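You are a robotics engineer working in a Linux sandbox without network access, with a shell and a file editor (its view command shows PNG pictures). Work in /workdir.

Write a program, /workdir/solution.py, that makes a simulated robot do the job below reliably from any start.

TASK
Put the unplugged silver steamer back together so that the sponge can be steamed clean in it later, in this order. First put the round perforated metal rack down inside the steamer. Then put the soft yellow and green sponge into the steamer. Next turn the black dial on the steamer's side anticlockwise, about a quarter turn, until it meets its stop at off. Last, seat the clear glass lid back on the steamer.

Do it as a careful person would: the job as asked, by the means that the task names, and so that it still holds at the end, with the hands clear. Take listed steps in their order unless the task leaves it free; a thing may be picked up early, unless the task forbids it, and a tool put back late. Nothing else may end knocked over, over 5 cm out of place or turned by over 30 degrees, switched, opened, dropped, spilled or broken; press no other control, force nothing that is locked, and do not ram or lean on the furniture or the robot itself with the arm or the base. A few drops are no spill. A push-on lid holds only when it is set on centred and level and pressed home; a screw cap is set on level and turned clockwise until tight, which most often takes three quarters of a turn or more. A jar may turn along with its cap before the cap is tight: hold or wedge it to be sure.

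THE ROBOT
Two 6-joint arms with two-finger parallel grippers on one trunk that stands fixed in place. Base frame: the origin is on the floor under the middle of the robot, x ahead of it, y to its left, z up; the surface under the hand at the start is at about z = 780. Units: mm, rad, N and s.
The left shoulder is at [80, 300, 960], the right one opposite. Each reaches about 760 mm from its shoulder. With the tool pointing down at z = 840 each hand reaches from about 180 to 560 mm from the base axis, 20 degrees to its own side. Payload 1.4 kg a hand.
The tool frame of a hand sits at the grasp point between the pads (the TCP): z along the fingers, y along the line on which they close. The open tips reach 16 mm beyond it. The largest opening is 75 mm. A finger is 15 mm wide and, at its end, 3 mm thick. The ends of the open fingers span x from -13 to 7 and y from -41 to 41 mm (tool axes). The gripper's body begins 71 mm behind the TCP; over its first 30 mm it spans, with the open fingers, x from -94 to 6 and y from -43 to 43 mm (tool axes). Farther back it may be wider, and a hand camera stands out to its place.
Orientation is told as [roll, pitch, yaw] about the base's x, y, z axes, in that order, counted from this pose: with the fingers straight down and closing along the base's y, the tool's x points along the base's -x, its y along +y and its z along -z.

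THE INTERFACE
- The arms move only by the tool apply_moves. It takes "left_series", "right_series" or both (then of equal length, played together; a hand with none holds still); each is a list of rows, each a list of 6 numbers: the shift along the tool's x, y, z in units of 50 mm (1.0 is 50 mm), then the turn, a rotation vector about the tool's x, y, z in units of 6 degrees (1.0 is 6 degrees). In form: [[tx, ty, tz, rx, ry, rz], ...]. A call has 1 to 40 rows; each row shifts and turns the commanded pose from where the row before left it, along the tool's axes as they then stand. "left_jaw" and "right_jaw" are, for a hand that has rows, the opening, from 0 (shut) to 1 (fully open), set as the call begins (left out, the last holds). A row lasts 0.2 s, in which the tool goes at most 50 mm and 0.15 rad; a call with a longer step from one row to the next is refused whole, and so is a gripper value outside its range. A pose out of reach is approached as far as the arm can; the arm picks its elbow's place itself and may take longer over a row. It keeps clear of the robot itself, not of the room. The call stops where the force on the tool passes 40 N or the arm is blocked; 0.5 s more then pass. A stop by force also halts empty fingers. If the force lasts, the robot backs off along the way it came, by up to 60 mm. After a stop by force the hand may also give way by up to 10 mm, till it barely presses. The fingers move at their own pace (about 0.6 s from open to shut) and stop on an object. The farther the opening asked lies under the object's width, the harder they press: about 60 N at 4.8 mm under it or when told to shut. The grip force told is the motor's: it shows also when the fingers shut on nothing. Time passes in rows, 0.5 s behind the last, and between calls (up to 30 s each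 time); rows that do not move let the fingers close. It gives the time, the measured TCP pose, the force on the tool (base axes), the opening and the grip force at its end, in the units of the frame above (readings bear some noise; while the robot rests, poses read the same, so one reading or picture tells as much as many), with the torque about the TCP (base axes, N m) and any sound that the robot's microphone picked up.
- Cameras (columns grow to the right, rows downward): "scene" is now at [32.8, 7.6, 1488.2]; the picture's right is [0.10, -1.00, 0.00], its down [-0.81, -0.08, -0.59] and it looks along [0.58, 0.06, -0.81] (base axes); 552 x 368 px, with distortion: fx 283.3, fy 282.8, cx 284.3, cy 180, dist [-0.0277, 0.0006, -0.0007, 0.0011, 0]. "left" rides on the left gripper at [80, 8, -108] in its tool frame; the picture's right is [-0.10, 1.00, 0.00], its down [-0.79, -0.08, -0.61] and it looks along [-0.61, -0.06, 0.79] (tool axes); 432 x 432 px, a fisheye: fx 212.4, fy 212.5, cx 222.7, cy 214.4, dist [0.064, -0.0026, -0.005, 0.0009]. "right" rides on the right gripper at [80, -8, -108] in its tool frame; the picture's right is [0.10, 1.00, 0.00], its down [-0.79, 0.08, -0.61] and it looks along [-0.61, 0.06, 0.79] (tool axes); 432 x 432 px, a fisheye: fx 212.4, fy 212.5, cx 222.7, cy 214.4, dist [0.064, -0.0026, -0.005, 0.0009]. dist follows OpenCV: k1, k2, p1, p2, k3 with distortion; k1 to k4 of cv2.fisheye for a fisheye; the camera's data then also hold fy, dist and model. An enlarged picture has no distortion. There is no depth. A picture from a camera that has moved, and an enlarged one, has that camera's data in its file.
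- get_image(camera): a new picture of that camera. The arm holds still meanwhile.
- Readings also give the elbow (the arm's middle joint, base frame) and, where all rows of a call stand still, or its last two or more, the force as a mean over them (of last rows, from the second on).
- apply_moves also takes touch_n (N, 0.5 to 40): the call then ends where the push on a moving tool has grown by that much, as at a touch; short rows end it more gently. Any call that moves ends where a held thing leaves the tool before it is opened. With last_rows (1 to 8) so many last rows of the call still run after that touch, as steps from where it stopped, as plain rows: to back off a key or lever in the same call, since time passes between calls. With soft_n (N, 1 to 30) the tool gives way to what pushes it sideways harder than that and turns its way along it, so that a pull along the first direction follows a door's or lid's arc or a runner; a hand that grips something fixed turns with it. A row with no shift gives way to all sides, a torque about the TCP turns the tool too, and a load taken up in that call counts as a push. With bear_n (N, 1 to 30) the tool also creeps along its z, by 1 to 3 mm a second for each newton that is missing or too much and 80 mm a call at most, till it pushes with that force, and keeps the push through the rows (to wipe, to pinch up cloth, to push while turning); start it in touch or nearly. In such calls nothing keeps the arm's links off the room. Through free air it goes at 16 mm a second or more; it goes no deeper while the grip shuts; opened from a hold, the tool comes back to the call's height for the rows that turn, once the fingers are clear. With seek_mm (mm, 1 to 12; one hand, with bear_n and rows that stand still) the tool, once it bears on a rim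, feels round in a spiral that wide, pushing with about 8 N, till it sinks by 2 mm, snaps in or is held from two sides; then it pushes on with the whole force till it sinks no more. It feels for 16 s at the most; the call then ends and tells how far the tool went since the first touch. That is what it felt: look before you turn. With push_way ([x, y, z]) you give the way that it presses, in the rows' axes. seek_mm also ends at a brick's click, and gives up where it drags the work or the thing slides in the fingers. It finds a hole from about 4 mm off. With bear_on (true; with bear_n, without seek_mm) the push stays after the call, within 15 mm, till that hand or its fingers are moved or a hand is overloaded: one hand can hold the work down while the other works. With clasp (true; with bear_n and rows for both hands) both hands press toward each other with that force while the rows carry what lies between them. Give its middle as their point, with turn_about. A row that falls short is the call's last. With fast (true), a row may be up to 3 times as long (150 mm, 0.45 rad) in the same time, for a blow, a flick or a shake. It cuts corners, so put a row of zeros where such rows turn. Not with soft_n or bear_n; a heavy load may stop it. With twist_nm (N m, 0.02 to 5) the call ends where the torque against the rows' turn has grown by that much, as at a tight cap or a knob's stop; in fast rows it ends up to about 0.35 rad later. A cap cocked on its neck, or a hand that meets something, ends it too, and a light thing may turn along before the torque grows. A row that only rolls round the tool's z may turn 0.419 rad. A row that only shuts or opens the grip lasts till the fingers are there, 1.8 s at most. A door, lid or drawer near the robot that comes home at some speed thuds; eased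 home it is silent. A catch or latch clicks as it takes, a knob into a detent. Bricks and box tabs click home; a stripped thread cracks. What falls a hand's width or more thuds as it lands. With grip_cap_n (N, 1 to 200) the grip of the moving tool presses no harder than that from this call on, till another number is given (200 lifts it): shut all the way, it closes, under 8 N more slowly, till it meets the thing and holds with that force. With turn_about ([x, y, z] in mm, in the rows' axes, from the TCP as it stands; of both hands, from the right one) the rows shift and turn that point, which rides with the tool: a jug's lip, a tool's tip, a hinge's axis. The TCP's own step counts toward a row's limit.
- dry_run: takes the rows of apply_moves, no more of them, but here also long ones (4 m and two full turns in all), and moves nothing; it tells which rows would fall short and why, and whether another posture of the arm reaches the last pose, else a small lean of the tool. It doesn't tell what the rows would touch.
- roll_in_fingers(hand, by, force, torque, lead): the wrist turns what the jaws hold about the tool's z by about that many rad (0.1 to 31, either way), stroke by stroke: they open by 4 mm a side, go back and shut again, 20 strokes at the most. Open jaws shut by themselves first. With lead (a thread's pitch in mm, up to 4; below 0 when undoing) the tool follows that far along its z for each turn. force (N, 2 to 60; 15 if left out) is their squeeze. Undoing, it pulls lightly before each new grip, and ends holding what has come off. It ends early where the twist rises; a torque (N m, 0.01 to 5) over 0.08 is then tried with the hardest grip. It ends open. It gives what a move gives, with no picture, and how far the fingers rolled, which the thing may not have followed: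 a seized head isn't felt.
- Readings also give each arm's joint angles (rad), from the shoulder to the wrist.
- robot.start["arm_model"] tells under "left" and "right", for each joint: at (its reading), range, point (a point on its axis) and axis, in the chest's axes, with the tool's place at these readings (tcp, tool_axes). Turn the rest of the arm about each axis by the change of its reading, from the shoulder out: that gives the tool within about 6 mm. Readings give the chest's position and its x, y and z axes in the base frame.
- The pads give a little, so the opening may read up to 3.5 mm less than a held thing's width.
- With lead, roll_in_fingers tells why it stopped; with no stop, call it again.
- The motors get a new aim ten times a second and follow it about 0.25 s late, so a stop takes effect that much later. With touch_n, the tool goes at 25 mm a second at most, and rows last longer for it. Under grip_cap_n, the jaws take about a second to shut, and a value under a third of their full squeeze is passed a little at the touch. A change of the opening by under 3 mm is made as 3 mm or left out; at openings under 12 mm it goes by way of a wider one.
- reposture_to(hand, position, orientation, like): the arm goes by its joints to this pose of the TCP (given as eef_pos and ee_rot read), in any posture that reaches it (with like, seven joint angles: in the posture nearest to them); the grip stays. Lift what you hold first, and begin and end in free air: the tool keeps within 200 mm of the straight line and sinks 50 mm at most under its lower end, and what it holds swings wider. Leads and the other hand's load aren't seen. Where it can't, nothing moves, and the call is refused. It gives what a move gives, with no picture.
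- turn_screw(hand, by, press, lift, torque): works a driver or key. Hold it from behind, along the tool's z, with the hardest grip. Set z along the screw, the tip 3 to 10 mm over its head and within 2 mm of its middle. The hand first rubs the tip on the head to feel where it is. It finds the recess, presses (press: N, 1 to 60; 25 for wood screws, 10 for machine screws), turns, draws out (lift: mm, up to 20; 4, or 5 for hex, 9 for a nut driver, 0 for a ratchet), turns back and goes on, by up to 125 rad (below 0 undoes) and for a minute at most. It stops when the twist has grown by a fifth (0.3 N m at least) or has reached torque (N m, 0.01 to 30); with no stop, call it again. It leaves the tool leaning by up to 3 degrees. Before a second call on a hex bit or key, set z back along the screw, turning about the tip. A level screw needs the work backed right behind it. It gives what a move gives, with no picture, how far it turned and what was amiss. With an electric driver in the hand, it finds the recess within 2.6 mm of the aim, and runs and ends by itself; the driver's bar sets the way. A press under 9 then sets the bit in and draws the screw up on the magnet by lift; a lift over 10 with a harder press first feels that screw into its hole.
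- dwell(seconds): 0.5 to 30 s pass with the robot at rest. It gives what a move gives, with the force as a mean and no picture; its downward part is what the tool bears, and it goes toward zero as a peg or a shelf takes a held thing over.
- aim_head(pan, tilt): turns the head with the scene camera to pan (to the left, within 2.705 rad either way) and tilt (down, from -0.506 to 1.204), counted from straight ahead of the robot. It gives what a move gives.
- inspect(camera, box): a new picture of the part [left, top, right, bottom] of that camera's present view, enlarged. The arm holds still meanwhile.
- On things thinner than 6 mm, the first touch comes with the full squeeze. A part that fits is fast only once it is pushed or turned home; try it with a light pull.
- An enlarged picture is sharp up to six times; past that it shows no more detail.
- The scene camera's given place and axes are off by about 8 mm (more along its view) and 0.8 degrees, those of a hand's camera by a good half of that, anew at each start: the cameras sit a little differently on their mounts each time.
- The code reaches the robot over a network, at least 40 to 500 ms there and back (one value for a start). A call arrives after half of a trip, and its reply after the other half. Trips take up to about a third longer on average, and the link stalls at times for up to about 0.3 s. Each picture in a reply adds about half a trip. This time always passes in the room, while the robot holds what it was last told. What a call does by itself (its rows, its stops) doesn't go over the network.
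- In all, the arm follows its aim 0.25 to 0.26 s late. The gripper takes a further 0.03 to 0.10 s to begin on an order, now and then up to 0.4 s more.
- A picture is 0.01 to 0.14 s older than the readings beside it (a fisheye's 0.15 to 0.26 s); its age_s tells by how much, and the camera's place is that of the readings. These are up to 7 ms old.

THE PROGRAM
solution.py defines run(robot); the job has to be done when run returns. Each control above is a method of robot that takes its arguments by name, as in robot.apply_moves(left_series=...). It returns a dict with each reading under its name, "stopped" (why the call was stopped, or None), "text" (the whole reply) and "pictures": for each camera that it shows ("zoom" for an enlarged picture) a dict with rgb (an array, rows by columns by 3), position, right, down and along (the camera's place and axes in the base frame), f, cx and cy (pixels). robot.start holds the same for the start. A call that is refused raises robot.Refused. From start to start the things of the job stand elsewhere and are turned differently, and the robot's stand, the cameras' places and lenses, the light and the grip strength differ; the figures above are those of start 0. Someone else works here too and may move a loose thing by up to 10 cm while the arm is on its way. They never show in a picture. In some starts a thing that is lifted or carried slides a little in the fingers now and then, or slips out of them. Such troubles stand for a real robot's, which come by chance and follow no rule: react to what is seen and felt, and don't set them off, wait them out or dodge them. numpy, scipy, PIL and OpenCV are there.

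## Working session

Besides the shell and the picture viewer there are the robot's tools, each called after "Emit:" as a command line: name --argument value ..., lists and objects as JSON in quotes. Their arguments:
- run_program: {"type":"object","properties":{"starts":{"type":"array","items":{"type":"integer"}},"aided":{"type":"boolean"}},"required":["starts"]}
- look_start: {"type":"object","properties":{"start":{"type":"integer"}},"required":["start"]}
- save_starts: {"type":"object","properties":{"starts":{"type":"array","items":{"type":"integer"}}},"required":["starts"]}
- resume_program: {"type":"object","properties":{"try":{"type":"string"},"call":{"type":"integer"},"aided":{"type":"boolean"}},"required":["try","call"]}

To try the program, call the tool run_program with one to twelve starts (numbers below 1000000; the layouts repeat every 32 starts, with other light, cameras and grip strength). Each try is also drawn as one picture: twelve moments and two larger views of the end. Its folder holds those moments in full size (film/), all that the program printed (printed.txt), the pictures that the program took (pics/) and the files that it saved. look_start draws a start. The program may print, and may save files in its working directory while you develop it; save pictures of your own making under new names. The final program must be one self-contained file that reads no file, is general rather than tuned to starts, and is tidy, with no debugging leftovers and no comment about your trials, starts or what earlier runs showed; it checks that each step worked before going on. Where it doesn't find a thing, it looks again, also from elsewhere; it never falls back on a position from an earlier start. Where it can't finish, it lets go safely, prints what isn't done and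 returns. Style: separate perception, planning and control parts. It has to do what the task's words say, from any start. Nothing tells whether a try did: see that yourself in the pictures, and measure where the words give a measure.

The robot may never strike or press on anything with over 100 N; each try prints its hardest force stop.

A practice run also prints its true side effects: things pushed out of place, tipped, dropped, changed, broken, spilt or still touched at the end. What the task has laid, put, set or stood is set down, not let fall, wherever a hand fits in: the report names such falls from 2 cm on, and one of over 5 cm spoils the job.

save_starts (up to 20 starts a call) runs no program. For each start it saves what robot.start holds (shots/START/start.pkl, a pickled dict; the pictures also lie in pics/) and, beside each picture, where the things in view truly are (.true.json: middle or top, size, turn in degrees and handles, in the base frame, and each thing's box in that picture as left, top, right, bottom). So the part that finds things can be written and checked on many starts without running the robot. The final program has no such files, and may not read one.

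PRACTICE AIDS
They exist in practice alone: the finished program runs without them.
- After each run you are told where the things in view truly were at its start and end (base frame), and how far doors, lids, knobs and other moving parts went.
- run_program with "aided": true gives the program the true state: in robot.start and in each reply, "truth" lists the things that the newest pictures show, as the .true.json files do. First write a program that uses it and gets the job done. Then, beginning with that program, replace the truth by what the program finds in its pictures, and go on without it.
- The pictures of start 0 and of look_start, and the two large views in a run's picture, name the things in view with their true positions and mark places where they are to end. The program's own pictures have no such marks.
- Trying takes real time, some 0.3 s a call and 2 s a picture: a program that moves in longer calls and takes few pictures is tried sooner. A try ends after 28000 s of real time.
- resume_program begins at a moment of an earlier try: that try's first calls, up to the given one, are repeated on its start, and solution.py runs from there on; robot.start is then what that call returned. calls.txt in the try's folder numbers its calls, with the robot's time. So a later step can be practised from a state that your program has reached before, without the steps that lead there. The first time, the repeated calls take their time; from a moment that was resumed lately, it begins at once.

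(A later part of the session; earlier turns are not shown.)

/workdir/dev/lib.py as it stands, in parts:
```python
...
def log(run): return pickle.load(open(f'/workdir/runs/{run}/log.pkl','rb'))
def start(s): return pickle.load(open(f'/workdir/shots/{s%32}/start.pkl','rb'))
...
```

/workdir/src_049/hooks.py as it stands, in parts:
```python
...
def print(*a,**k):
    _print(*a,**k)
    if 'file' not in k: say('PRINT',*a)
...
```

```bash
cd /workdir; cat src/e_job.py
```

```text
# ---------------------------------------------------------------- the job

class Job:
    """The steps of the job. Each looks how things stand and does what is missing, so it can be taken up again."""

    def __init__(self, robot):
        self.link = Link(robot)
        self.hands = Hand(self.link, 'left'), Hand(self.link, 'right')
        self.eyes, self.things, self.missing, self.steamer_home = Eyes(self.link), {}, set(), None

    # ------------------------------------------------------------ shared moves

    def planner(self, hand, opening=None, without=None, margin=0.0):
        opening = hand.read('opening') if opening is None else opening
        return Planner(hand.arm, self.things, opening, hand.load, without, margin)

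    def go(self, hand, q, jaw=None):
        """Moves through free air to a posture."""
        if hand.load is None:
            hand.sag = np.zeros(6)
        route = self.planner(hand, max(jaw or 0, hand.read('opening'))).route(hand.goal, q)
        hand.follow(route, 40.0 if hand.load is None else 25.0, jaw)

    def rest(self, hand):
        hand.leave()
        hand.synchronise()
        hand.arm.forget_bias()
        home = plan_rest(hand.arm)
        if norm(hand.goal - home) > 0.01:
            self.go(hand, home)

    def note(self, name, T):
        before = axis(self.things[name], 0) if name in self.things else [-1, -0.4, 0]
        self.things[name] = upright(T, RESTING_Z[name])
        if name == 'steamer':
            self.things[name] = self.things[name] @ spin(math.pi * (axis(T, 0) @ before < 0))
            self.things['dial'] = self.things[name] @ DIAL

    def find(self, name):
        """Looks for a thing on the table; returns its frame, or None."""
        T = self.eyes.find(name)
        if T is None and name in self.missing:
            T = self.look_round_steamer(name)
        if T is not None:
            self.note(name, T)
            return self.things[name]
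        if name == 'steamer':
            raise Trouble('the steamer is not to be seen')
        self.things.pop(name, None)
        return None

    def lost(self, name):
        """The trouble of a thing that shows neither on the table nor in the steamer; the hands will look for it too."""
        self.missing.add(name)
        return Trouble(f'the {name} is not to be seen')

    def look_round_steamer(self, name):
        """Looks with the hand cameras at the table beside and behind the steamer; returns a thing's frame, or None."""
        rim = origin(self.things['steamer'])
        for hand in self.hands:
            point, eye = rim + [70, 130 * hand.arm.side, -180], rim + [-10, 170 * hand.arm.side, 190]
            self.go(hand, plan_look(self.planner(hand, 0, margin=25.0), point, eye), jaw=0)
            with contextlib.suppress(Trouble):
                self.check_steamer(hand)
            T = self.eyes.spot(hand, name)
            self.rest(hand)
            if T is not None:
                return T
        return None

    def recheck(self, name):
        """Makes sure that nobody has moved a thing while the arm came near."""
        T = self.eyes.shifted(name, self.things[name])
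        if T is not None:
            self.note(name, T)
            raise Trouble(f'the {name} has been moved')

    def check_steamer(self, hand):
        """Sets the arm's bias by the steamer's rim."""
        self.eyes.sight(hand, 'steamer', self.things['steamer'])

    def take(self, hand, name, hold):
        """Notes a thing as the hand's load, if the fingers have closed on it."""
        if not hand.holds(name):
            raise Trouble(f'the fingers missed the {name}')
        hand.load, hand.source = (name, hold), (self.things.pop(name), hand.goal, hand.way_back)
        hand.way_back = []

    def lift(self, hand):
        """Raises the load straight up; the command learns its weight on the way."""
        for part in (45, 35):
            hand.follow(hand.line(Z * part), 15.0)
            hand.trim()
        if not hand.holds(hand.load[0]):
            raise Trouble(f'the {hand.load[0]} has slipped out of the fingers')

    def weigh(self, hand, reach, lean, depth, turned=False):
        """Measures the load with the scene camera and returns its frame. What the arm's bias can't explain has slid."""
        name, hold = hand.load
        T = self.eyes.measure(f'held {name}', hand.tool() @ hold, reach, lean, depth, turned)
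        if T is None:
            raise Trouble(f'the {name} is not to be seen in the fingers')
        shift = hand.arm.bias_shift + origin(T - hand.tool() @ hold)
        hand.arm.bias_shift = unit(shift) * min(norm(shift), 20)
        hand.load = name, np.linalg.inv(hand.tool()) @ T
        return T

    def nearest_hand(self, name):
        return min(self.hands, key=lambda hand: hand.arm.reach(self.things[name]))

    def put_back(self, hand):
        """Sets the load down just as it was taken up."""
        name, (thing, grasp, way_back) = hand.load[0], hand.source
        hand.leave()
        hand.synchronise()
        hand.settle(6.0, 1)
        path = Planner(hand.arm, {}, 15).line(grasp, Z * 80)[0][::-1] + [grasp]
        self.go(hand, path[0])
        hand.settle(4.0, 2)
        hand.enter(path[1:], 10.0)
        hand.sag = np.zeros(6)
        hand.follow([grasp], 6.0)
        self.things[name], hand.way_back = thing, way_back

    def plan_way_in(self, plan, hand, opening, before=None):
        path, misfit = plan(self.planner(hand, opening), None if before is None else before[-1])
        if misfit > OUT_OF_REACH:
            raise Trouble(f'the {hand.name} hand does not reach into the steamer')
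        return path

    def prepare(self):
        """Swings the arms out of the view, calibrates the cameras and finds the things."""
        for hand in self.hands:
            self.eyes.calibrate(hand, self.link.robot.start['pictures'][hand.name])
        for hand in self.hands:
            hand.follow(self.planner(hand).line(hand.goal, Z * 90)[0])
            self.rest(hand)
        rack = self.eyes.find('rack')
        if rack is not None:
            self.eyes.level_by(rack)
        for name in ('sponge', 'lid'):
            self.find(name)

    def recover(self):
        """Brings both hands clear of the work; what they still hold goes back to where it was taken from."""
        for hand in self.hands:
            if hand.load is not None and hand.holds(hand.load[0]):
                self.put_back(hand)
            if hand.unclasp is not None:
                hand.let_go(hand.unclasp)
            self.rest(hand)

    def clear_away(self):
        self.recover()
        self.return_steamer()

    # ------------------------------------------------------------ the steamer

    def draw_steamer_near(self):
        """Carries the steamer nearer if it stands too far off for the hands to reach down into it."""
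        arms = [hand.arm for hand in self.hands]
        steamer = self.find('steamer')
        if max(arm.reach(steamer) for arm in arms) > DEEP_REACH:
            target = plan_steamer_place(arms, self.things)
            if apart(target, steamer) > 15:
                self.carry_steamer(target)

    def return_steamer(self):
        """Carries the steamer back to where it stood."""
        def is_home(steamer):
            return apart(steamer, self.steamer_home) < 36 and norm(turn_between(steamer, self.steamer_home)) < rad(15)

        if self.steamer_home is not None and not is_home(self.find('steamer')):
            self.carry_steamer(self.steamer_home)
            if not is_home(self.things['steamer']):
                raise Trouble('the steamer is not back in its place')
        self.steamer_home = None

    def between_hands(self):
        return np.mean([origin(hand.tool()) for hand in self.hands], 0)

    def shift_both(self, shift, turn=0.0, pace=8.0):
        """Moves both hands as one, turning them about the point between them."""
        middle = self.between_hands()
        paths = {hand: hand.line(shift + np.cross(Z * turn, origin(hand.tool()) - middle), turn) for hand in self.hands}
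        self.link.play({hand: hand.rows_along(path, pace) for hand, path in paths.items()})

    def grasp_rim(self, target):
        """Takes the steamer by both sides of its rim, so that the hands can bring it to a frame."""
        steamer = self.things['steamer']
        far = max(steamer, target, key=lambda T: origin(T)[0])
        bearing = np.mean([hand.arm.bearing(origin(far)) for hand in self.hands])

        def approach(hand, seeds):
            way = heading(bearing + hand.arm.side * math.pi / 2)
            return plan_rim_approach(self.planner(hand, 52, 'steamer'), steamer, far, way, seeds)

        for hand in self.hands:
            self.go(hand, approach(hand, hand.arm.seeds(origin(steamer), 6, 0.0, 0.4))[0], jaw=52)
            self.check_steamer(hand)
        self.recheck('steamer')
        for hand in self.hands:
            path = approach(hand, hand.goal)
            hand.enter(path[:-2], 20.0)
            hand.settle(4.0, 2)
            hand.unclasp = 52
            hand.enter(path[-2:], 10.0)
            hand.settle(4.0, 2)
        for hand in self.hands:
            hand.grip(200)
            if not hand.holds('steamer'):
                raise Trouble("the fingers missed the steamer's rim")

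    def carry_steamer(self, target):
        """Carries the steamer to a frame with both hands, just clear of the table."""
        self.grasp_rim(target)
        start, grasp = self.things['steamer'], self.between_hands()
        if self.steamer_home is None:
            self.steamer_home = start
        shift, turn = origin(target - start), wrap(turn_between(start, target)[2], math.pi)
        stages = math.ceil(max(norm(shift), 200 * abs(turn), 1) / 30)
        for hand in self.hands:
            hand.goal = hand.posture()
            hand.bear(4.0)
        try:
            for stage in [(Z * 16, 0.0)] + [(shift / stages, turn / stages)] * stages:
                self.shift_both(*stage)
                self.bear_steamer()
            self.shift_both((shift + grasp - self.between_hands()) * [1, 1, 0])
        finally:
            self.note('steamer', moved(start, self.between_hands() - grasp))
            self.release_rim()
        self.find('steamer')

    def bear_steamer(self):
        """Shares the steamer's weight out so that both hands are at their height."""
        for _ in range(4):
            if not all(hand.holds('steamer') for hand in self.hands):
                raise Trouble("the steamer's rim has slipped out of the fingers")
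            before = np.array([hand.burden for hand in self.hands])
            for hand in self.hands:
                hand.bear(hand.burden, hand.lag()[0][2])
            if np.abs(before - [hand.burden for hand in self.hands]).max() < 0.5:
                return
            self.shift_both(0 * Z)

    def release_rim(self):
        """Sets the steamer down and draws both hands clear of it."""
        for hand in self.hands:
            hand.sag = np.zeros(6)
        self.shift_both(-16 * Z, pace=5.0)
        for hand in self.hands:
            hand.goal = hand.posture()
            hand.way_back = hand.line(Z * 35 - 70 * axis(hand.tool(), 2))
        self.shift_both(0 * Z, pace=5.0)
        for hand in self.hands:
            hand.let_go(52)
            hand.leave()
        for hand in self.hands:
            self.rest(hand)

    # ------------------------------------------------------------ the rack

    def put_rack(self):
        self.draw_steamer_near()
        if self.find('rack') is not None:
            hand = self.nearest_hand('rack')
            self.pick_rack(hand)
            self.lower_rack(hand)
        self.level_rack()

    def stand_off_rack(self, hand, rack):
        """Brings the open fingers before the plate's edge; returns the rack's frame by the nearest leg and the hold."""
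        planner = self.planner(hand, 40, 'rack')
        rack, hold, grasp = plan_rack_grasp(planner, rack)
        self.go(hand, self.planner(hand, 40).posture(pinch_goal(rack, hold, RACK_STAND_OFF, 70), grasp)[0], jaw=40)
        self.recheck('rack')
        self.eyes.sight(hand, 'rack', rack)
        hand.enter(plan_rack_approach(planner, rack, hold, hand.goal)[:1], 20.0)
        hand.settle()
        return rack, hold

    def pick_rack(self, hand):
        rack = self.things['rack']
        for _ in range(2):
            rack, hold = self.stand_off_rack(hand, rack)
            view, other = self.eyes.hand_view(hand, origin(rack) - Z * 25, 75), rack @ spin(math.pi / 3)
            if legs_shown(view, rack) >= legs_shown(view, other):
                break
            rack = other
            hand.leave()
        else:
            raise Trouble("the rack's legs are not to be made out")
        self.recheck('rack')
        planner = self.planner(hand, 40, 'rack')
        hand.unclasp = 40
        hand.enter(plan_rack_approach(planner, rack, hold, hand.goal)[1:])
        hand.settle()
        dip = -axis(hand.tool(), 2)[2]
        hand.follow(planner.line(hand.goal, Z * (2 + 70 * dip))[0], 3.0, jaw=0, grip_cap_n=200)
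        hand.grip(200)
        self.take(hand, 'rack', hold)
        self.lift(hand)

    def lower_rack(self, hand):
        hand.arm.forget_bias()
        path = self.plan_way_in(plan_rack_entry, hand, 3)
        self.go(hand, path[0])
        self.recheck('steamer')
        for reach in (30.0, 10.0):
            hand.settle(4.0)
            self.weigh(hand, reach, 0.15, reach, turned=True)
            path = self.plan_way_in(plan_rack_entry, hand, 3, path)
            hand.follow(path[:1], 15.0)
        hand.lower(path[1:], 12.0)
        hand.trim()
        hand.follow(self.planner(hand, without='steamer').line(hand.goal, -Z * 8)[0], 6.0)
        hand.let_go(14)
        hand.set_jaw(28)
        hand.leave(12.0)
        self.rest(hand)

    def look_inside(self, hand):
        """Looks into the steamer from above; returns the view, placed by the rim."""
        rim = origin(self.things['steamer'])
        self.go(hand, plan_look(self.planner(hand, 0, margin=25.0), rim - Z * 70, rim + Z * 190), jaw=0)
        self.check_steamer(hand)
        return self.eyes.hand_view(hand, rim - Z * 90, 125)

    def find_rack_inside(self, hand, before=None):
        """The rack's frame in the steamer, its x along the leg that stands highest."""
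        T, support = rack_inside(self.look_inside(hand), self.things['steamer'])
        if support < 0.3:
            raise self.lost('rack')
        frames = T @ turns_about_z(2 * math.pi, 6)
        if before is not None and tilt(T) < rad(35):
            frames = frames[np.argmax(axis(frames, 0) @ axis(before, 0))] @ turns_about_z(2 * math.pi, 3)
        return frames[np.argmax(axis(frames, 0)[:, 2])]

    def level_rack(self):
        """Presses the leaning rack down onto its feet with the shut fingers."""
        hand, other = self.hands
        rack = self.find_rack_inside(hand)
        for press in range(4):
            if tilt(rack) < rad(6):
                break
            path, short = plan_rack_press(self.planner(hand, 0), rack)
            if short > 3 and plan_rack_press(self.planner(other, 0), rack)[1] < short - 8:
                self.rest(hand)
                hand, other, rack = other, hand, self.find_rack_inside(other, rack)
                path = plan_rack_press(self.planner(hand, 0), rack)[0]
            self.go(hand, path[0], jaw=0)
            with contextlib.suppress(Trouble):
                self.check_steamer(hand)
                path = plan_rack_press(self.planner(hand, 0), rack)[0]
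            hand.enter(path[:5], 20.0)
            hand.trim()
            hand.enter(path[5:], 8.0)
            for _ in range(1 + press):
                hand.trim()
                hand.follow(hand.line(-Z * 3, stiffness=10.0), 6.0)
            hand.sag = np.zeros(6)
            hand.leave()
            rack = self.find_rack_inside(hand, rack)
        self.rest(hand)
        if tilt(rack) > rad(10):
            raise Trouble(f'the rack still leans by {math.degrees(tilt(rack)):.0f} degrees in the steamer')

    # ------------------------------------------------------------ the sponge

    def put_sponge(self):
        self.draw_steamer_near()
        steamer = self.things['steamer']
        hand = min(self.hands, key=lambda hand: hand.arm.reach(steamer))
        if self.find('sponge') is not None:
            hand = self.nearest_hand('sponge')
            bias = self.bias_over_steamer(hand)
            self.pick_sponge(hand)
            hand.arm.bias_shift, hand.arm.bias_turn = bias
            self.lower_sponge(hand)
            self.release_sponge(hand)
        inside = sponge_inside(self.look_inside(hand), steamer)
        self.rest(hand)
        if inside < 0.5:
            raise self.lost('sponge')

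    def bias_over_steamer(self, hand):
        """The arm's bias where it will take the sponge in; measured beforehand, since the sponge hides the rim."""
        rim, load = origin(self.things['steamer']), ('sponge', sponge_hold(rad(88)))
        hover = plan_sponge_entry(Planner(hand.arm, self.things, FULL_OPENING, load))[0][0]
        eye = rim + Z * 200 - 130 * heading(hand.arm.bearing(rim))
        look = plan_look(self.planner(hand, FULL_OPENING, margin=25.0), rim - Z * 30, eye, hover)
        self.go(hand, look, jaw=FULL_OPENING)
        self.check_steamer(hand)
        return hand.arm.bias_shift, hand.arm.bias_turn

    def pick_sponge(self, hand):
        sponge, choices = self.things['sponge'], []
        for hold in (sponge_hold(rad(dip)) for dip in (70, 82, 94)):
            inside = Planner(hand.arm, {'steamer': self.things['steamer']}, FULL_OPENING, ('sponge', hold))
            cost = 2 * plan_sponge_entry(inside)[1]
            choices += [(end, hold, cost) for end in sponge @ turns_about_z(2 * math.pi, 2)]
        choices.sort(key=lambda choice: choice[2])
        goals = [(pose_goal(end @ np.linalg.inv(hold)), cost) for end, hold, cost in choices]
        planner = self.planner(hand, FULL_OPENING, 'sponge')
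        index, _, ready = plan_grasp(planner, goals, hand.arm.seeds(origin(sponge), 8), 0, 80)
        sponge, hold, _ = choices[index]
        grasp = sponge @ np.linalg.inv(hold)

        def above(*lifts):
            return planner.track([pose_goal(moved(grasp, Z * lift)) for lift in lifts], hand.goal)[0]

        self.go(hand, ready, jaw=FULL_OPENING)
        self.recheck('sponge')
        self.eyes.sight(hand, 'sponge', sponge)
        hand.enter(above(60, 38), 20.0)
        hand.settle()
        self.eyes.sight(hand, 'sponge', sponge, 15.0)
        hand.follow(above(33), 10.0)
        hand.settle()
        hand.unclasp = FULL_OPENING
        hand.enter(above(15, 0), 10.0)
        hand.settle(3.0, 1)
        hand.grip(15)
        self.take(hand, 'sponge', hold)
        self.lift(hand)

    def lower_sponge(self, hand):
        path = self.plan_way_in(plan_sponge_entry, hand, FULL_OPENING)
        self.go(hand, path[0])
        self.recheck('steamer')
        hand.settle(4.0)
        T, support = SHAPES['sponge'].measure(self.eyes.hand_view(hand), hand.tool() @ hand.load[1], 15.0, 0.25, 8.0)
        if support > 0.35:
            hand.load = 'sponge', np.linalg.inv(hand.tool()) @ T
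        path = self.plan_way_in(plan_sponge_entry, hand, FULL_OPENING, path)
        hand.follow(path[:1], 15.0)
        hand.lower(path[1:], 15.0)
        hand.trim()
        hand.follow(hand.line(-Z * 9, stiffness=20.0), 6.0)

    def release_sponge(self, hand):
        """Opens wide and rises just clear; shutting the fingers there tells whether the sponge has come along."""
        down = hand.goal
        hand.let_go(FULL_OPENING)
        hand.follow(hand.way_back[:1], 8.0)
        hand.grip(15)
        if hand.read('opening') > 3:
            hand.follow([down], 8.0)
            hand.let_go(FULL_OPENING)
        hand.leave(15.0)

    # ------------------------------------------------------------ the dial

    def read_dial(self, hand):
        """Looks at the dial from the front; returns the turn of its pointer."""
        dial = self.things['dial']
        eye = origin(dial) + axis(dial, 2) * 190 + Z * 70
        self.go(hand, plan_look(self.planner(hand, 27, margin=20.0), origin(dial), eye), jaw=27)
        turn, support = dial_turn(self.eyes.hand_view(hand, origin(dial), 75), dial)
        if support < 0.4:
            if axis(dial, 2)[0] > -0.5:
                self.things['steamer'] = self.things['steamer'] @ spin(math.pi)
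            raise Trouble(f'the {hand.name} hand does not see the dial on this side')
        return max(turn, 0.0)

    def turn_dial(self):
        self.find('steamer')
        hand = min(self.hands, key=lambda hand: plan_dial(self.planner(hand, 27, 'dial'), self.things['dial'], 0.0)[2])
        for slack in (4, 4, 12, 12):
            turn = self.read_dial(hand)
            if turn > DIAL_OFF - rad(slack):
                return self.rest(hand)
            self.twist(hand, turn)
        raise Trouble('the dial does not go to its stop')

    def twist(self, hand, turn):
        """Takes the dial by its bar, which stands at a turn, and turns it against the stop."""
        dial, planner = self.things['dial'], self.planner(hand, 27, 'dial')
        away = axis(dial, 2) * 15 + Z * 35
        self.go(hand, planner.line(plan_dial(planner, dial, turn)[0][0], away)[0][-1])
        self.recheck('steamer')
        for stage, reach in enumerate((35.0, 10.0)):
            self.eyes.sight(hand, 'dial', dial @ spin(turn), reach)
            entry, turning, _ = plan_dial(planner, dial, turn)
            hand.enter(entry[stage:stage + 1])
            hand.settle()
        hand.unclasp = 27
        hand.enter(entry[2:], 8.0)
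        hand.settle(2.5, 1)
        hand.grip(30)
        if hand.read('opening') > Hand.GRIPS['dial'][1]:  # a finger has caught the hub behind the bar
            hand.follow(hand.line(axis(dial, 2) * 5), 3.0, jaw=27)
            hand.grip(30)
        if not hand.holds('dial'):
            raise Trouble("the fingers missed the dial's bar")
        with contextlib.suppress(Trouble):
            hand.follow(turning[1:], 15.0)
            hand.follow(turning[-2:-1], 15.0)
        hand.way_back = planner.line(hand.goal, axis(dial, 2) * 30 + Z * 8)[0]
        hand.way_back += planner.line(hand.way_back[-1], away)[0]
        hand.let_go(27)
        hand.leave(15.0)

    # ------------------------------------------------------------ the lid

    def seat(self):
        return moved(self.things['steamer'], -Z * LID_SKIRT)

    def is_seated(self, lid):
        return tilt(lid) < rad(1.1) and origin(lid - self.seat())[2] < 5

    def find_lid_on_steamer(self):
        self.eyes.survey(self.eyes.GAZES[0])
        lid = self.eyes.measure('lid', self.seat(), lean=0.08, turned=True)
        if lid is None:
            raise self.lost('lid')
        self.things['lid'] = lid
        return lid

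    def put_lid(self):
        on_table = self.find('lid') is not None
        if on_table:
            self.find('steamer')
        elif self.is_seated(self.find_lid_on_steamer()):
            return
        self.seat_lid(self.nearest_hand('lid'), on_table)
        if not self.is_seated(self.find_lid_on_steamer()):
            raise Trouble('the lid is not down on its seat')

    def seat_lid(self, hand, on_table):
        """Carries the lid to its seat, from the table or, gripped lightly at first, from where it rides on the rim."""
        self.reach_round_knob(hand)
        hand.grip(200 if on_table else 25)
        self.take(hand, 'lid', np.linalg.inv(hand.tool()) @ self.things['lid'])
        self.lift(hand)
        if not on_table:
            hand.grip(200)
        self.lower_lid(hand)
        self.slide_lid_home(hand)
        hand.way_back = hand.line(Z * 25 - 60 * axis(hand.tool(), 2))
        hand.let_go(70)
        hand.leave(15.0)
        self.rest(hand)

    def reach_round_knob(self, hand):
        lid, goals = self.things['lid'], []
        for dip in np.radians([25, 32, 39, 46, 53]):
            hold = np.linalg.inv(frame(Z * KNOB_HEIGHT, tool_axes(0.0, dip)))
            misfit = plan_lid_hover(Planner(hand.arm, {'steamer': self.things['steamer']}, 45), hold)[1]
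            goals.append((knob_goal(lid, dip), 2 * misfit + 10 * abs(dip - rad(36))))
        planner = self.planner(hand, 70, 'lid')
        index, _, ready = plan_grasp(planner, goals, hand.arm.seeds(origin(lid), 8, 0.0, 0.5), 55, 20)

        def approach():
            grasp = planner.posture(goals[index][0], hand.goal, near=hand.goal)[0]
            return planner.line(grasp, Z * 10 - 45 * axis(hand.arm.tool(grasp), 2))[0][::-1] + [grasp]

        self.go(hand, ready, jaw=70)
        self.recheck('lid')
        facing = lid @ spin(azimuth(axis(np.linalg.inv(lid) @ hand.tool(), 2)))
        self.eyes.sight(hand, 'knob', facing)
        hand.enter(approach()[:1])
        hand.settle()
        self.eyes.sight(hand, 'knob', facing, 12.0)
        hand.unclasp = 70
        hand.enter(approach())
        hand.settle()

    def lower_lid(self, hand):
        """Carries the lid over the steamer and sets it down on the rim."""
        hand.arm.forget_bias()
        hover = plan_lid_hover(self.planner(hand), hand.load[1])[0]
        hand.follow(hand.line(Z * origin(hand.arm.tool(hover) - hand.tool())[2]), 25.0)
        hand.settle(6.0, 1)
        self.go(hand, hover)
        self.recheck('steamer')
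        free, home = Planner(hand.arm, {}, 45), origin(self.seat()) - X * LID_OVERSHOOT

        def bring_to(point, pace=6.0):
            q = free.posture(held(hand.load[1], level_goal(point)), hand.goal, near=hand.goal)[0]
            if tilt(hand.arm.tool(q) @ hand.load[1]) > rad(9):
                raise Trouble('the hand cannot hold the lid level over the steamer')
            hand.enter([q], pace)

        for lift, reach, lean, depth in ((45, 28.0, 0.14, 22.0), (18, 12.0, 0.1, 25.0), (12, 8.0, 0.06, 4.0)):
            hand.settle(5.0, 2)
            self.weigh(hand, reach, lean, depth, turned=lift > 40)
            bring_to(home + Z * lift, max(6.0, lift / 4))
        hand.settle(2.0, 2)
        with contextlib.suppress(Trouble):
            bring_to(home - Z * 2)
        lid = hand.tool() @ hand.load[1]
        self.things['lid'] = moved(self.seat(), turn=Z * turn_between(self.seat(), lid)[2])
        hand.release(70)

    def slide_lid_home(self, hand):
        """A lid whose skirt rides on the rim leans; it is drawn toward its low side till it drops in or sticks."""
        lid = self.things['lid']
        for _ in range(7):
            lid = self.eyes.measure('held lid', lid, 8.0, 0.06, 4.0)
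            if lid is None or self.is_seated(lid) or norm(hand.lag()[0][:2]) > 8:
                break
            if not hand.holds('lid'):
                hand.grip(15)
            hand.follow(hand.line(4 * unit(axis(lid, 2) * [1, 1, 0])), 3.0)
        if hand.holds('lid'):
            hand.release(70)


def attempt(step, recover=None, tries=9):
    """Runs a step; after a trouble it recovers and takes the step up again. Returns whether it got done."""
    for number in range(tries):
        try:
            if number and recover:
                recover()
            step()
            return True
        except Trouble as trouble:
            print(f'{step.__name__}: {trouble}')
    return False


def run(robot):
    job = Job(robot)
    steps = {'find the things': job.prepare,
             'put the rack in': job.put_rack,
             'put the sponge in': job.put_sponge,
             'put the steamer back': job.return_steamer,
             'turn the dial off': job.turn_dial,
             'seat the lid': job.put_lid}
    for index, step in enumerate(steps.values()):
        if not attempt(step, job.recover):
            attempt(job.clear_away, tries=3)
            print('Not done:', ', '.join(list(steps)[index:]) + '.')
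            return
```

```bash
cd /workdir; cat src/hooks.py; ls runs | tail -15; ls runs/049_start119; sed -n '218,232p' runs/049_start119/calls.txt | cut -c1-250
```

```text
# ======== dev hooks ========
import pickle,time,sys
np.set_printoptions(precision=1,suppress=True,linewidth=220)
LOG=[];NAMES={'rack':'steaming rack','steamer':'food steamer','sponge':'sponge','dial':'food steamer heat dial','lid':'food steamer lid'}
TRUTH={};TAG=[''];OUT=[];N=[0];JOB=[None]
def say(*a):
    if not OUT: OUT.append(open('trace.txt','w'))
    print(*a,file=OUT[0],flush=True)
def caller(k=2,n=2):
    f=sys._getframe(k);o=[]
    while f and len(o)<n:
        if f.f_code.co_name not in('call','follow','picture','hand_view','close_up','wrapped','<module>','enter','<genexpr>','<lambda>'): o.append(f.f_code.co_name)
        f=f.f_back
    return '<'.join(o)
def describe(T):
    R=T[:3,:3];z=R[:,2];az=math.atan2(z[1],z[0]);el=math.asin(np.clip(-z[2],-1,1));y=np.array([-math.sin(az),math.cos(az),0]);x=np.cross(y,z)
    return '%s%s'%(T[:3,3].round().astype(int),np.degrees([az,el,math.atan2(R[:,0]@y,R[:,0]@x)]).round().astype(int))
def thing(T): return '%s yaw %.0f tilt %.1f high %.0f'%(origin(T),np.degrees(azimuth(axis(T,0))),np.degrees(tilt(T)),np.degrees(azimuth(-axis(T,2))))
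def truth_frame(name,t):
    c=np.array(t['centre'],float)
    if name=='sponge':
        k=np.array(t['corners'])[:,:2];e=k[1]-k[0];f=k[2]-k[1];yaw=azimuth(e if norm(e)>norm(f) else f)
    else: yaw=rad(t['yaw']+{'steamer':-90,'rack':17.2,'lid':0}[name])
    return frame([c[0],c[1],RESTING_Z[name]],rotation(Z*yaw))
def brief(t): return ' '.join('%s %s'%(k[0],v) for k,v in t.items() if k in('centre','yaw','tilt','now'))
_call=Link.call
def call(self,control,**a):
    N[0]+=1
    try: r=_call(self,control,**a)
    except Trouble as e: say('   !! refused',N[0],e);raise
    now={n:t for t in r.get('truth',[]) for n in NAMES if NAMES[n]==t['name']}
    for n,t in now.items():
        if n not in TRUTH or brief(TRUTH[n])!=brief(t): say('      TRUE',n,brief(t))
    TRUTH.update(now)
    for t in r.get('truth',[]):
        if 'plug' in t['name'] and TRUTH.get('plug')!=brief(t): TRUTH['plug']=brief(t);say('      PLUG',brief(t))
    if r.get('pictures'):
        LOG.append(dict(n=N[0],tag=caller(1,3),control=control,args=a,truth=now,things=dict(JOB[0].things) if JOB[0] else {},readings={k:v for k,v in self.readings.items() if k not in('pictures','text','truth')}))
        pickle.dump(LOG,open('log.pkl','wb'))
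    notes=[(k,v) for k,v in r.items() if k not in self.robot.start and not any(w in k for w in('so far','allow','mean','truth','taken','times;'))]
    if notes or r.get('stopped'): say('   !!',N[0],r.get('stopped'),notes)
    return r
Link.call=call
_follow=Hand.follow
def follow(self,path,*a,**k):
    try: _follow(self,path,*a,**k)
    finally:
        s,t=self.lag();say('  %d %s %s %s lag %s %.1f sag %s F %s op %.1f'%(N[0],self.name[0],caller(),describe(self.tool()),s.round().astype(int),np.degrees(norm(t)),np.degrees(self.sag).round().astype(int),np.round(self.read('force')).astype(int),self.read('opening')))
Hand.follow=follow
_both=Job.shift_both
def shift_both(job,*a,**k):
    try: _both(job,*a,**k)
    finally:
        for self in job.hands:
            s,t=self.lag();say('  %d %s both %s lag %s %.0f V %.1f err %.0f Fz %.0f op %.1f'%(N[0],self.name[0],describe(self.tool()),s.round().astype(int),np.degrees(norm(t)),getattr(self,'burden',0),norm(origin(self.aim-self.reading())),self.read('force')[2],self.read('opening')))
Job.shift_both=shift_both
_set_jaw=Hand.set_jaw
def set_jaw(self,*a,**k):
    try: _set_jaw(self,*a,**k)
    finally: say('  %d %s jaw %s %s op %.1f'%(N[0],self.name[0],caller(),describe(self.tool()),self.read('opening')))
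Hand.set_jaw=set_jaw
_print=print
def print(*a,**k):
    _print(*a,**k)
    if 'file' not in k: say('PRINT',*a)
_picture=Eyes.picture
def picture(self,*a,**k):
    v=_picture(self,*a,**k);LOG[-1]['camera']=v.camera;v.index=len(LOG)-1;pickle.dump(LOG,open('log.pkl','wb'));return v
Eyes.picture=picture
_measure=Shape.measure
def measure(self,view,guess,*a,**k):
    T,q=_measure(self,view,guess,*a,**k);name=[n for n in SHAPES if SHAPES[n] is self][0]
    if hasattr(view,'index'): LOG[view.index].setdefault('fits',[]).append((name,guess,T,q,a,{x:y for x,y in k.items() if x!='cue'}));pickle.dump(LOG,open('log.pkl','wb'))
    if JOB[0]: say('    %d fit %s %s %.2f %s off %s %s'%(N[0],name,caller(2,2),q,thing(T),origin(T-guess).round(),np.degrees(turn_between(guess,T)).round()))
    return T,q
Shape.measure=measure
def traced(name,show):
    f=globals()[name]
    def wrapped(*a,**k):
        r=f(*a,**k)
        if JOB[0]: say('    %s'%name,show(r,*a))
        return r
    globals()[name]=wrapped
for n_,s_ in dict(legs_shown=lambda r,v,T:'%.2f yaw %.0f'%(r,np.degrees(azimuth(axis(T,0)))%120),mount_error=lambda r,*a:r,
    plan_rack_entry=lambda r,P,*a:'%.0f %s hold %s'%(r[1],thing(P.arm.tool(r[0][-1])@P.load[1]),origin(P.load[1])),plan_rack_press=lambda r,P,*a:'%.0f %s'%(r[1],describe(P.arm.tool(r[0][-1]))),
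    plan_sponge_entry=lambda r,P,*a:'%.0f %s'%(r[1],thing(P.arm.tool(r[0][-1])@P.load[1])),plan_dial=lambda r,*a:'%.0f'%r[2],sponge_inside=lambda r,*a:'%.2f'%r,dial_turn=lambda r,*a:'%.2f turn %.0f'%(r[1],np.degrees(r[0]))).items():
    if n_ in globals(): traced(n_,s_)
traced('rack_inside',lambda r,v,S:'%.2f %s rel %s'%(r[1],thing(r[0]),origin(r[0])-30*axis(r[0],2)-origin(S)))
047_start125
048_start121
048_start125
049_start107
049_start115
049_start116
049_start117
049_start118
049_start119
049_start120
049_start122
049_start123
049_start124
049_start125
049_start126
calls.txt
film
film.png
log.pkl
pics
printed.txt
solution.py
trace.txt
218 566.6 s get_image
219 568.5 s apply_moves
220 568.9 s inspect
221 572.6 s apply_moves
222 574.7 s apply_moves
223 577.8 s apply_moves
224 578.1 s inspect
225 581.0 s apply_moves
226 583.4 s apply_moves
227 587.1 s apply_moves
228 587.4 s inspect
229 591.9 s apply_moves
230 595.6 s apply_moves
231 598.8 s apply_moves
232 599.9 s reposture_to
```

```bash
cd /workdir; cat src/a_base.py src/c_plan.py
```

```text
"""Puts the steamer together: rack in, sponge in, dial to off, lid on.

Lengths are in mm, angles in rad. A frame is a 4 x 4 pose; most functions also take stacks of them.
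The frames of the things:
  steamer  middle of the rim, x out through the dial, z up
  dial     middle of the face that bears the bar, z outward, x to the right and y up as one faces it
  rack     middle of the plate's top, x toward a leg, z up
  sponge   middle, x along its length, z through the green face
  lid      middle of the rim's underside, z through the knob

The parts: geometry, perception (outlines fitted to the pictures' edges), planning (postures and paths),
control (the hands and the cameras), and the job, which strings them together.
"""
import contextlib
import math

import cv2
import numpy as np
from scipy.spatial.transform import Rotation

rad = math.radians
X, Y, Z = np.eye(3)

TABLE_Z = 780.0
TRUNK_FRONT, TRUNK_TOP = 150.0, 900.0
RIM_HEIGHT, RIM_INNER, RIM_OUTER = 240.0, 90.0, 107.0
POT_DEPTH = 185.0
DIAL = np.array([[0, 0, 1, 115.0], [1, 0, 0, 0], [0, 1, 0, -188.0], [0, 0, 0, 1]])
DIAL_OFF = math.pi / 2
RACK_RADIUS, RACK_HEIGHT = 80.0, 60.0
SPONGE_HALF = np.array([45.0, 30.0, 16.0])
LID_RADIUS, LID_SKIRT, KNOB_HEIGHT = 107.0, 6.5, 53.5
RESTING_Z = {'steamer': TABLE_Z + RIM_HEIGHT, 'rack': TABLE_Z + RACK_HEIGHT,
             'sponge': TABLE_Z + SPONGE_HALF[2], 'lid': TABLE_Z}
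RADIUS = {'steamer': 135.0, 'rack': RACK_RADIUS, 'sponge': 55.0, 'lid': LID_RADIUS}
DEEP_REACH = 555.0
FULL_OPENING = 75.0


class Trouble(Exception):
    """A step could not be done."""


class Blocked(Trouble):
    """The robot ended a move because the tool stayed far from its command."""


# ---------------------------------------------------------------- geometry

def norm(v):
    return np.linalg.norm(v, axis=-1)


def unit(v):
    return np.asarray(v, float) / (norm(v)[..., None] + 1e-12)


def heading(angle):
    return np.stack([np.cos(angle), np.sin(angle), np.zeros_like(angle, float)], -1)


def azimuth(v):
    return np.arctan2(v[..., 1], v[..., 0])


def wrap(angle, period=2 * math.pi):
    return (angle + period / 2) % period - period / 2


def rotation(vector):
    return Rotation.from_rotvec(np.array(vector, float)).as_matrix()


def frame(position=(0, 0, 0), axes=np.eye(3)):
    T = np.zeros(np.broadcast_shapes(np.shape(position)[:-1], np.shape(axes)[:-2]) + (4, 4))
    T[..., :3, :3], T[..., :3, 3], T[..., 3, 3] = axes, position, 1
    return T


def origin(T):
    return T[..., :3, 3]


def axis(T, index):
    return T[..., :3, index]


def tilt(T):
    return np.arccos(np.clip(T[..., 2, 2], -1, 1))


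def place(T, points):
    return points @ np.swapaxes(T[..., :3, :3], -1, -2) + T[..., None, :3, 3]


def apart(A, B):
    """The level distance between two frames."""
    return norm(origin(A - B)[..., :2])


def moved(T, shift=(0, 0, 0), turn=(0, 0, 0)):
    """The frame shifted, and turned about its own origin, both in base axes."""
    return frame(origin(T) + shift, rotation(turn) @ T[..., :3, :3])


def turn_between(A, B):
    return Rotation.from_matrix(B[..., :3, :3] @ np.swapaxes(A[..., :3, :3], -1, -2)).as_rotvec()


def spin(angle):
    return frame(axes=rotation(np.multiply.outer(angle, Z)))


def turns_about_z(period, count):
    return spin(period * (np.arange(count) - count // 2) / count)


def tool_axes(bearing, dip, roll=0.0):
    """Fingers along a bearing, dipping below level; at roll 0 the hand camera hangs underneath."""
    z = heading(bearing) * math.cos(dip) - Z * math.sin(dip)
    y = heading(bearing + math.pi / 2)
    return np.c_[np.cross(y, z), y, z] @ rotation(Z * roll)


def columns(*parts):
    return np.column_stack(parts)


def outside(value, low, high):
    return value - np.clip(value, low, high)


def search(score, start, spread, rounds=12, count=200):
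    """Climbs a batched score by the cross-entropy method; returns the best parameters and their score."""
    random = np.random.default_rng(0)
    mean, scale = np.array(start, float), np.array(spread, float)
    best, shape = mean, np.eye(len(mean))
    for _ in range(rounds):
        steps = random.standard_normal((count, len(mean))) @ np.linalg.cholesky(shape).T
        trials = np.vstack([best, mean, mean + steps * scale])
        values = score(trials)
        order = np.argsort(-values)
        best, value = trials[order[0]], values[order[0]]
        elite = trials[order[:count // 8]]
        offsets = (elite - mean) / np.maximum(scale, 1e-9)
        shape = 0.3 * shape + 0.7 * offsets.T @ offsets / len(elite) + 1e-9 * np.eye(len(mean))
        mean = elite.mean(0)
    return best, float(value)


# ---------------------------------------------------------------- planning

def corner(a, b):
    """Signed distance to the region where both signed distances are negative."""
    return np.hypot(np.maximum(a, 0), np.maximum(b, 0)) + np.minimum(np.maximum(a, b), 0)


def distance_to(name, thing, points):
    x, y, z = np.moveaxis((points - origin(thing)) @ thing[:3, :3], -1, 0)
    r = np.hypot(x, y)
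    if name == 'steamer':
        wall = corner(np.maximum(r - RIM_OUTER + np.minimum(-0.03 * z, 4), RIM_INNER + 0.04 * z - r), z)
        return np.minimum(wall, corner(corner(np.abs(np.abs(y) - 118) - 17, np.abs(x) - 38), np.abs(z + 38) - 10))
    if name == 'dial':
        return corner(r - 17, np.abs(z + 3) - 13)
    if name == 'sponge':
        return corner(corner(np.abs(x) - SPONGE_HALF[0], np.abs(y) - SPONGE_HALF[1]), np.abs(z) - SPONGE_HALF[2])
    if name == 'rack':
        return corner(r - RACK_RADIUS, z)
    return np.minimum(corner(r - LID_RADIUS, z - 38 + 24 * (r / LID_RADIUS) ** 2), corner(r - 22, z - 63))


def limb_distance(points, start, end):
    limb, offset = (end - start)[:, None], points - start[:, None]
    share = np.clip((offset * limb).sum(-1) / (limb * limb).sum(-1), 0, 1)[..., None]
    return norm(offset - share * limb)


def hand_spheres(opening, side):
    """Spheres (x, y, z, radius) that cover the fingers, the gripper and its camera, in the tool frame."""
    spheres = [[-44, 0, z, 31] for z in (-110, -130, -150)] + [[-82, 0, -104, 14], [-44, 0, -170, 38]]
    spheres += [[x, side * 6, -128, 8] for x in range(-5, 75, 12)] + [[88, side * 8, -128, 21]]
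    finger_edges = (((6, 1.5, 13), (6, 5, -15)), ((6, 9, -26), (6, 25, -58)), ((-6, 1.5, 13), (-30, 5, -12)),
                    ((-45, 9, -24), (-90, 25, -59)), ((6, 25, -66), (-90, 25, -66)))
    for sign in (-1, 1):
        for a, b in finger_edges:
            spheres += [[x, sign * (y + opening / 2), z, 2] for x, y, z in np.linspace(a, b, 4)]
        spheres += [[x, sign * 39, z, 4] for x in (2, -21, -44, -67, -90) for z in (-75, -92)]
        spheres += [[x, sign * 14, z, 4] for x in (2, -90) for z in (-75, -92)]
    spheres = np.array(spheres, float)
    spheres[:, 3] += 4 + 0.04 * norm(spheres[:, :3])
    return spheres


def load_spheres(name, hold):
    """Spheres that cover a thing held at the given frame within the tool frame."""
    around = heading(np.arange(24) * math.pi / 12)
    if name == 'rack':
        legs = around[::8]
        points = np.vstack([around * RACK_RADIUS, legs * 52 - Z * 30, legs * 46 - Z * 57])
    elif name == 'lid':
        points = around * LID_RADIUS
    else:
        points = np.array([[x, y, z] for x in (-1, 0, 1) for y in (-1, 1) for z in (-1, 1)]) * SPONGE_HALF
    return np.c_[place(hold, points), np.full(len(points), 4.5)]


class Arm:
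    """Kinematics of one arm. Its bias takes a pose as the motors read it to the pose that the cameras see."""

    JOINTS = [0, 1, 3, 4, 5, 6]
    LIMB_RADII = [60, 56] + [52] * 6
    STIFFNESS = 1000 * np.array([80, 80, 55, 17, 10, 10])

    def __init__(self, start, name):
        model, chest = start['arm_model'][name], np.array(start['chest position'])
        at, point, span, axes = (np.array(model[key], float)[self.JOINTS] for key in ('at', 'point', 'range', 'axis'))
        self.side = 1 if name == 'left' else -1
        self.at, self.points = at, point + chest
        self.crosses = [np.cross(np.eye(3), unit(a)) for a in axes]
        self.end = frame(model['tcp'] + chest, Rotation.from_matrix(np.array(model['tool_axes']).T).as_matrix())
        self.hard_limits, self.limits = span.T + [[0.01], [-0.01]], span.T + [[0.08], [-0.08]]
        self.hard_limits[0, 2], self.limits[0, 2] = 0.4, 0.6
        self.forget_bias()

    def forget_bias(self):
        self.bias_shift, self.bias_turn = np.zeros(3), np.zeros(3)

    def biased(self, reading):
        return moved(reading, self.bias_shift, self.bias_turn)

    def set_bias(self, reading, seen):
        self.bias_shift, self.bias_turn = origin(seen) - origin(reading), turn_between(reading, seen)

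    def chain(self, q):
        """Tool frames, as they would be read, and joint places for a stack of postures."""
        R, t, joints = np.tile(np.eye(3), (len(q), 1, 1)), np.zeros((len(q), 3)), []
        for i, K in enumerate(self.crosses):
            joints.append(R @ self.points[i] + t)
            angle = (q[:, i] - self.at[i])[:, None, None]
            R = R @ (np.eye(3) + np.sin(angle) * K + (1 - np.cos(angle)) * (K @ K))
            t = joints[-1] - R @ self.points[i]
        return frame(t, R) @ self.end, np.stack(joints, 1)

    def tool(self, q):
        return self.biased(self.chain(q[None])[0][0])

    def body(self, q, spheres):
        """Tool frames; centres and radii of spheres that cover the hand and the arm; their distance to the robot."""
        reading, joints = self.chain(q)
        shoulder, elbow, wrist, knuckle = np.moveaxis(joints[:, 1:5], 1, 0)
        forearm = [wrist + (elbow - wrist) * share for share in np.linspace(0, 1, 6)]
        limbs = np.stack([knuckle, (knuckle + wrist) / 2, *forearm], 1)
        own = np.concatenate([place(reading, spheres[:, :3]), limbs], 1)
        distance = corner(own[..., 0] - TRUNK_FRONT, own[..., 2] - TRUNK_TOP)
        distance[:, -6] -= 8  # the robot keeps its wrist farther from its trunk than the rest
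        distance[:, :-6] = np.minimum(distance[:, :-6], limb_distance(own[:, :-6], shoulder, elbow) - 65)
        T = self.biased(reading)
        points = np.concatenate([place(T, spheres[:, :3]), limbs + self.bias_shift], 1)
        return T, points, np.r_[spheres[:, 3], self.LIMB_RADII], distance

    def give(self, q, force):
        """How far the soft joints must be led for the tool to exert a force."""
        places = origin(self.chain(q + 1e-4 * np.eye(7, 6, -1))[0])
        return (places[1:] - places[0]) / 1e-4 @ force / self.STIFFNESS

    def bearing(self, point):
        return azimuth(point - self.points[0])

    def reach(self, thing):
        return norm((origin(thing) - self.points[1])[..., :2])

    def seeds(self, point, count=12, roll=0.0, spread=2.0):
        """Postures to start a search from: toward a point, with the tool rolled by about so much."""
        swing, last = -self.side * self.bearing(point), -self.side * roll
        return np.random.default_rng(0).uniform([swing - 0.3, 0.2, 0.5, 0.0, 0.9, last - spread],
                                                [swing + 0.3, 1.0, 1.6, 1.2, 2.2, last + spread], (count, 6))

    def solve(self, residual, seeds, rounds=40):
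        """Least squares over the joints from several seeds at once; returns the postures and misfits, best first."""
        low, high = self.limits
        q = np.clip(np.atleast_2d(seeds), low, high)
        damping, r = np.full(len(q), 300.0), residual(q)
        for _ in range(rounds):
            nudged = residual((q[:, None] + 1e-4 * np.eye(6)).reshape(-1, 6)).reshape(len(q), 6, -1)
            J = (nudged - r[:, None]) / 1e-4
            slope = (J @ r[..., None])[..., 0]
            free = ~(((q <= low) & (slope > 0)) | ((q >= high) & (slope < 0)))
            J = J * free[..., None]
            normal = J @ J.transpose(0, 2, 1) + damping[:, None, None] * np.eye(6)
            step = -np.linalg.solve(normal, (slope * free)[..., None])[..., 0]
            trial = np.clip(q + step * np.minimum(1, 0.4 / (np.abs(step).max(1, keepdims=True) + 1e-9)), low, high)
            trial_r = residual(trial)
            better = norm(trial_r) < norm(r)
            q[better], r[better] = trial[better], trial_r[better]
            damping = np.clip(np.where(better, damping / 3, damping * 5), 1e-2, 1e9)
            if np.abs(step).max() < 2e-4:
                break
        order = np.argsort(norm(r))
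        return q[order], norm(r)[order]


def pose_goal(target, stiffness=100.0):
    """Residuals that draw the tool to a frame; the stiffness weighs turns against shifts."""
    return lambda T: columns(origin(T) - origin(target), stiffness * (T - target)[:, :3, :3].reshape(-1, 9))


class Planner:
    """Finds postures and paths for one arm, with a given opening and load, among given things.

    While the fingers go for one thing, which is then left out, the wrist gives the others a wider berth.
    """

    def __init__(self, arm, things, opening, load=None, without=None, margin=0.0):
        self.arm, self.load, self.margin = arm, load, margin
        self.things = {name: thing for name, thing in things.items() if name != without}
        self.spheres = hand_spheres(opening, arm.side)
        if load is not None:
            self.spheres = np.vstack([self.spheres, load_spheres(*load)])
        self.berth = np.r_[np.zeros(len(self.spheres)), np.full(len(Arm.LIMB_RADII), 0 if without is None else 12)]

    def gaps(self, q):
        """Tool frames, and how far each sphere of the arm is from the nearest thing."""
        T, points, radii, distance = self.arm.body(q, self.spheres)
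        floor = TABLE_Z + np.clip(0.1 * norm(points - origin(T)[:, None]) - 7, -5, 10)
        distance = np.minimum(distance, points[..., 2] - floor)
        for name, thing in self.things.items():
            distance = np.minimum(distance, distance_to(name, thing, points) - self.berth)
        return T, distance - radii - self.margin

    def posture(self, goal, seeds, near=None):
        """The posture that best meets a goal and keeps clear; and its misfit."""
        def residual(q):
            T, gaps = self.gaps(q)
            return columns(goal(T), 2 * np.minimum(gaps, 0), 20 * (q - (q if near is None else near)))

        if np.ndim(seeds) == 2:
            unhindered = self.arm.solve(lambda q: goal(self.arm.biased(self.arm.chain(q)[0])), seeds, 8)[0]
            seeds = np.vstack([seeds, unhindered])
        postures, misfits = self.arm.solve(residual, seeds)
        return postures[0], float(misfits[0])

    def track(self, goals, q):
        """Postures that meet one goal after another, each near the one before; and the worst misfit."""
        path, worst = [], 0.0
        for goal in goals:
            q, misfit = self.posture(goal, q, near=q)
            path.append(q)
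            worst = max(worst, misfit)
        return path, worst

    def line(self, q, shift, turn=0.0, stiffness=60.0):
        """Postures that shift the tool along a straight line and turn it about the vertical; and the worst misfit."""
        start, count = self.arm.tool(q), max(math.ceil(norm(shift) / 20), 1)
        shares = np.arange(1, count + 1) / count
        return self.track([pose_goal(moved(start, shift * share, Z * turn * share), stiffness) for share in shares], q)

    def route(self, start, end, berth=40.0):
        """A path through free air: the straight one in joint space, bent where it passes too near to something."""
        share = np.linspace(0, 1, 21)[1:, None]

        def paths(bends):
            bent = np.sin(math.pi * share) * bends[:, None, :6] + np.sin(2 * math.pi * share) * bends[:, None, 6:]
            return np.clip(start + share * (end - start) + bent, *self.arm.hard_limits)

        def score(bends):
            gaps = self.gaps(paths(bends).reshape(-1, 6))[1].min(1).reshape(len(bends), -1)
            crowding = np.maximum(berth - gaps, 0) ** 2 + 20 * np.maximum(8 - gaps, 0) ** 2
            return -crowding.mean(1) - 400 * norm(bends) ** 2

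        bends = np.zeros(12)
        if score(bends[None])[0] < -10:
            bends = search(score, bends, [0.25] * 6 + [0.12] * 6, rounds=12, count=64)[0]
        return list(paths(bends[None])[0])


def plan_rest(arm):
    """A posture swung out to the side, clear of the work and of the scene camera's view."""
    bearing = arm.side * rad(62)
    target = frame(arm.points[0] * [1, 1, 0] + heading(bearing) * 370 + Z * 1010, tool_axes(bearing, rad(60)))
    return Planner(arm, {}, FULL_OPENING).posture(pose_goal(target), arm.seeds(origin(target), 4))[0]


def plan_look(planner, point, eye, near=None):
    """A posture from which the hand camera, as near to the given eye as it gets, sees a point past the fingers."""
    side = planner.arm.side
    lens, gaze = np.array([[80.0, 8.0 * side, -108.0]]), unit([-0.35, -0.04 * side, 0.94])

    def goal(T):
        camera = place(T, lens)[:, 0]
        return columns(0.25 * (camera - eye), 70 * (T[:, :3, :3] @ gaze - unit(point - camera)))
    return planner.posture(goal, planner.arm.seeds(point) if near is None else near, near)[0]
```

```bash
cd /workdir/dev; python - <<'E'
from lib import *
L=log('049_start119')
for e in L:
    if 214<=e['n']<=276:
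        r=e['readings']; print(e['n'],e['tag'][:40],np.round(r['left_joint angles'],2).tolist(),r['left_eef_pos'],r['left_elbow'])
s=start(119)
print(s['arm_model']['left']['range'])
E
cd ..; grep -c "blocked" runs/04[5-9]_start*/trace.txt | grep -v ":0"; grep "blocked" runs/0[34]*_start*/trace.txt | grep -v PRINT | cut -c1-60 | awk '{print $1}' | sort | uniq -c
```

```text
218 survey<shifted<recheck [0.47, 0.42, 0.0, 0.89, 0.75, 1.6, 0.0] [543.0, 59.6, 1169.9] [173.0, 242.1, 1200.9]
220 measure<weigh<lower_lid [0.48, 0.44, 0.0, 0.86, 0.76, 1.58, -0.0] [544.3, 52.8, 1173.8] [177.0, 240.0, 1199.0]
224 measure<weigh<lower_lid [0.49, 0.66, 0.0, 0.69, 0.52, 1.57, -0.02] [611.3, 5.6, 1168.4] [221.1, 214.0, 1167.9]
228 measure<weigh<lower_lid [0.49, 0.65, 0.0, 0.82, 0.5, 1.57, -0.02] [607.9, 6.8, 1120.2] [218.1, 215.0, 1170.0]
241 survey<find<find [-1.08, 0.07, 0.0, 1.69, 0.87, 1.57, -0.0] [234.0, 626.3, 1006.5] [78.1, 333.1, 1222.9]
242 measure<find<find [-1.08, 0.07, 0.0, 1.69, 0.87, 1.57, -0.0] [234.0, 626.3, 1006.5] [78.1, 333.1, 1222.9]
243 survey<find<find [-1.08, 0.07, 0.0, 1.69, 0.87, 1.57, -0.0] [234.0, 626.3, 1006.5] [78.1, 333.1, 1222.9]
244 measure<find<find [-1.08, 0.07, 0.0, 1.69, 0.87, 1.57, -0.0] [234.0, 626.3, 1006.5] [78.1, 333.1, 1222.9]
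246 survey<shifted<recheck [0.07, -0.28, 0.0, 2.88, -0.52, 1.94, 0.2] [370.4, 331.7, 884.6] [7.9, 302.8, 1214.0]
247 sight<reach_round_knob<seat_lid [0.07, -0.28, 0.0, 2.88, -0.52, 1.94, 0.2] [370.4, 331.7, 884.6] [7.9, 302.8, 1214.0]
250 sight<reach_round_knob<seat_lid [0.16, -0.21, 0.0, 2.89, -0.67, 2.15, 0.28] [375.9, 333.1, 892.5] [25.0, 305.1, 1218.0]
257 survey<shifted<recheck [0.47, 0.43, 0.0, 0.87, 0.76, 1.59, -0.0] [544.6, 57.5, 1172.1] [176.1, 240.8, 1200.1]
258 measure<weigh<lower_lid [0.47, 0.43, 0.0, 0.87, 0.76, 1.59, -0.0] [544.6, 57.5, 1172.1] [176.1, 240.8, 1200.1]
262 measure<weigh<lower_lid [0.49, 0.69, 0.0, 0.69, 0.58, 1.58, -0.03] [608.9, 7.9, 1139.2] [224.9, 210.8, 1163.9]
266 measure<weigh<lower_lid [0.49, 0.68, 0.0, 0.78, 0.56, 1.55, -0.01] [604.2, 3.9, 1104.9] [223.9, 212.1, 1165.1]
272 measure<slide_lid_home<seat_lid [0.49, 0.69, 0.0, 0.78, 0.43, 1.56, -0.04] [624.2, -1.3, 1128.2] [226.0, 212.0, 1163.1]
[[-2.58309, 3.01942], [-1.53589, 2.05949], [0.0, 0.0], [0.03491, 3.05433], [-1.53589, 1.53589], [0.03491, 3.10669], [-2.05949, 2.05949]]
runs/046_start125/trace.txt:2
runs/047_start115/trace.txt:1
runs/049_start115/trace.txt:2
runs/049_start119/trace.txt:12
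      5 runs/030_start66/trace.txt:
      5 runs/031_start39/trace.txt:
      3 runs/032_start83/trace.txt:
      7 runs/032_start87/trace.txt:
      1 runs/033_start83/trace.txt:
      1 runs/036_start83/trace.txt:
      2 runs/037_start93/trace.txt:
      1 runs/046_start125/trace.txt:
      1 runs/047_start115/trace.txt:
      1 runs/049_start115/trace.txt:
     11 runs/049_start119/trace.txt:
```

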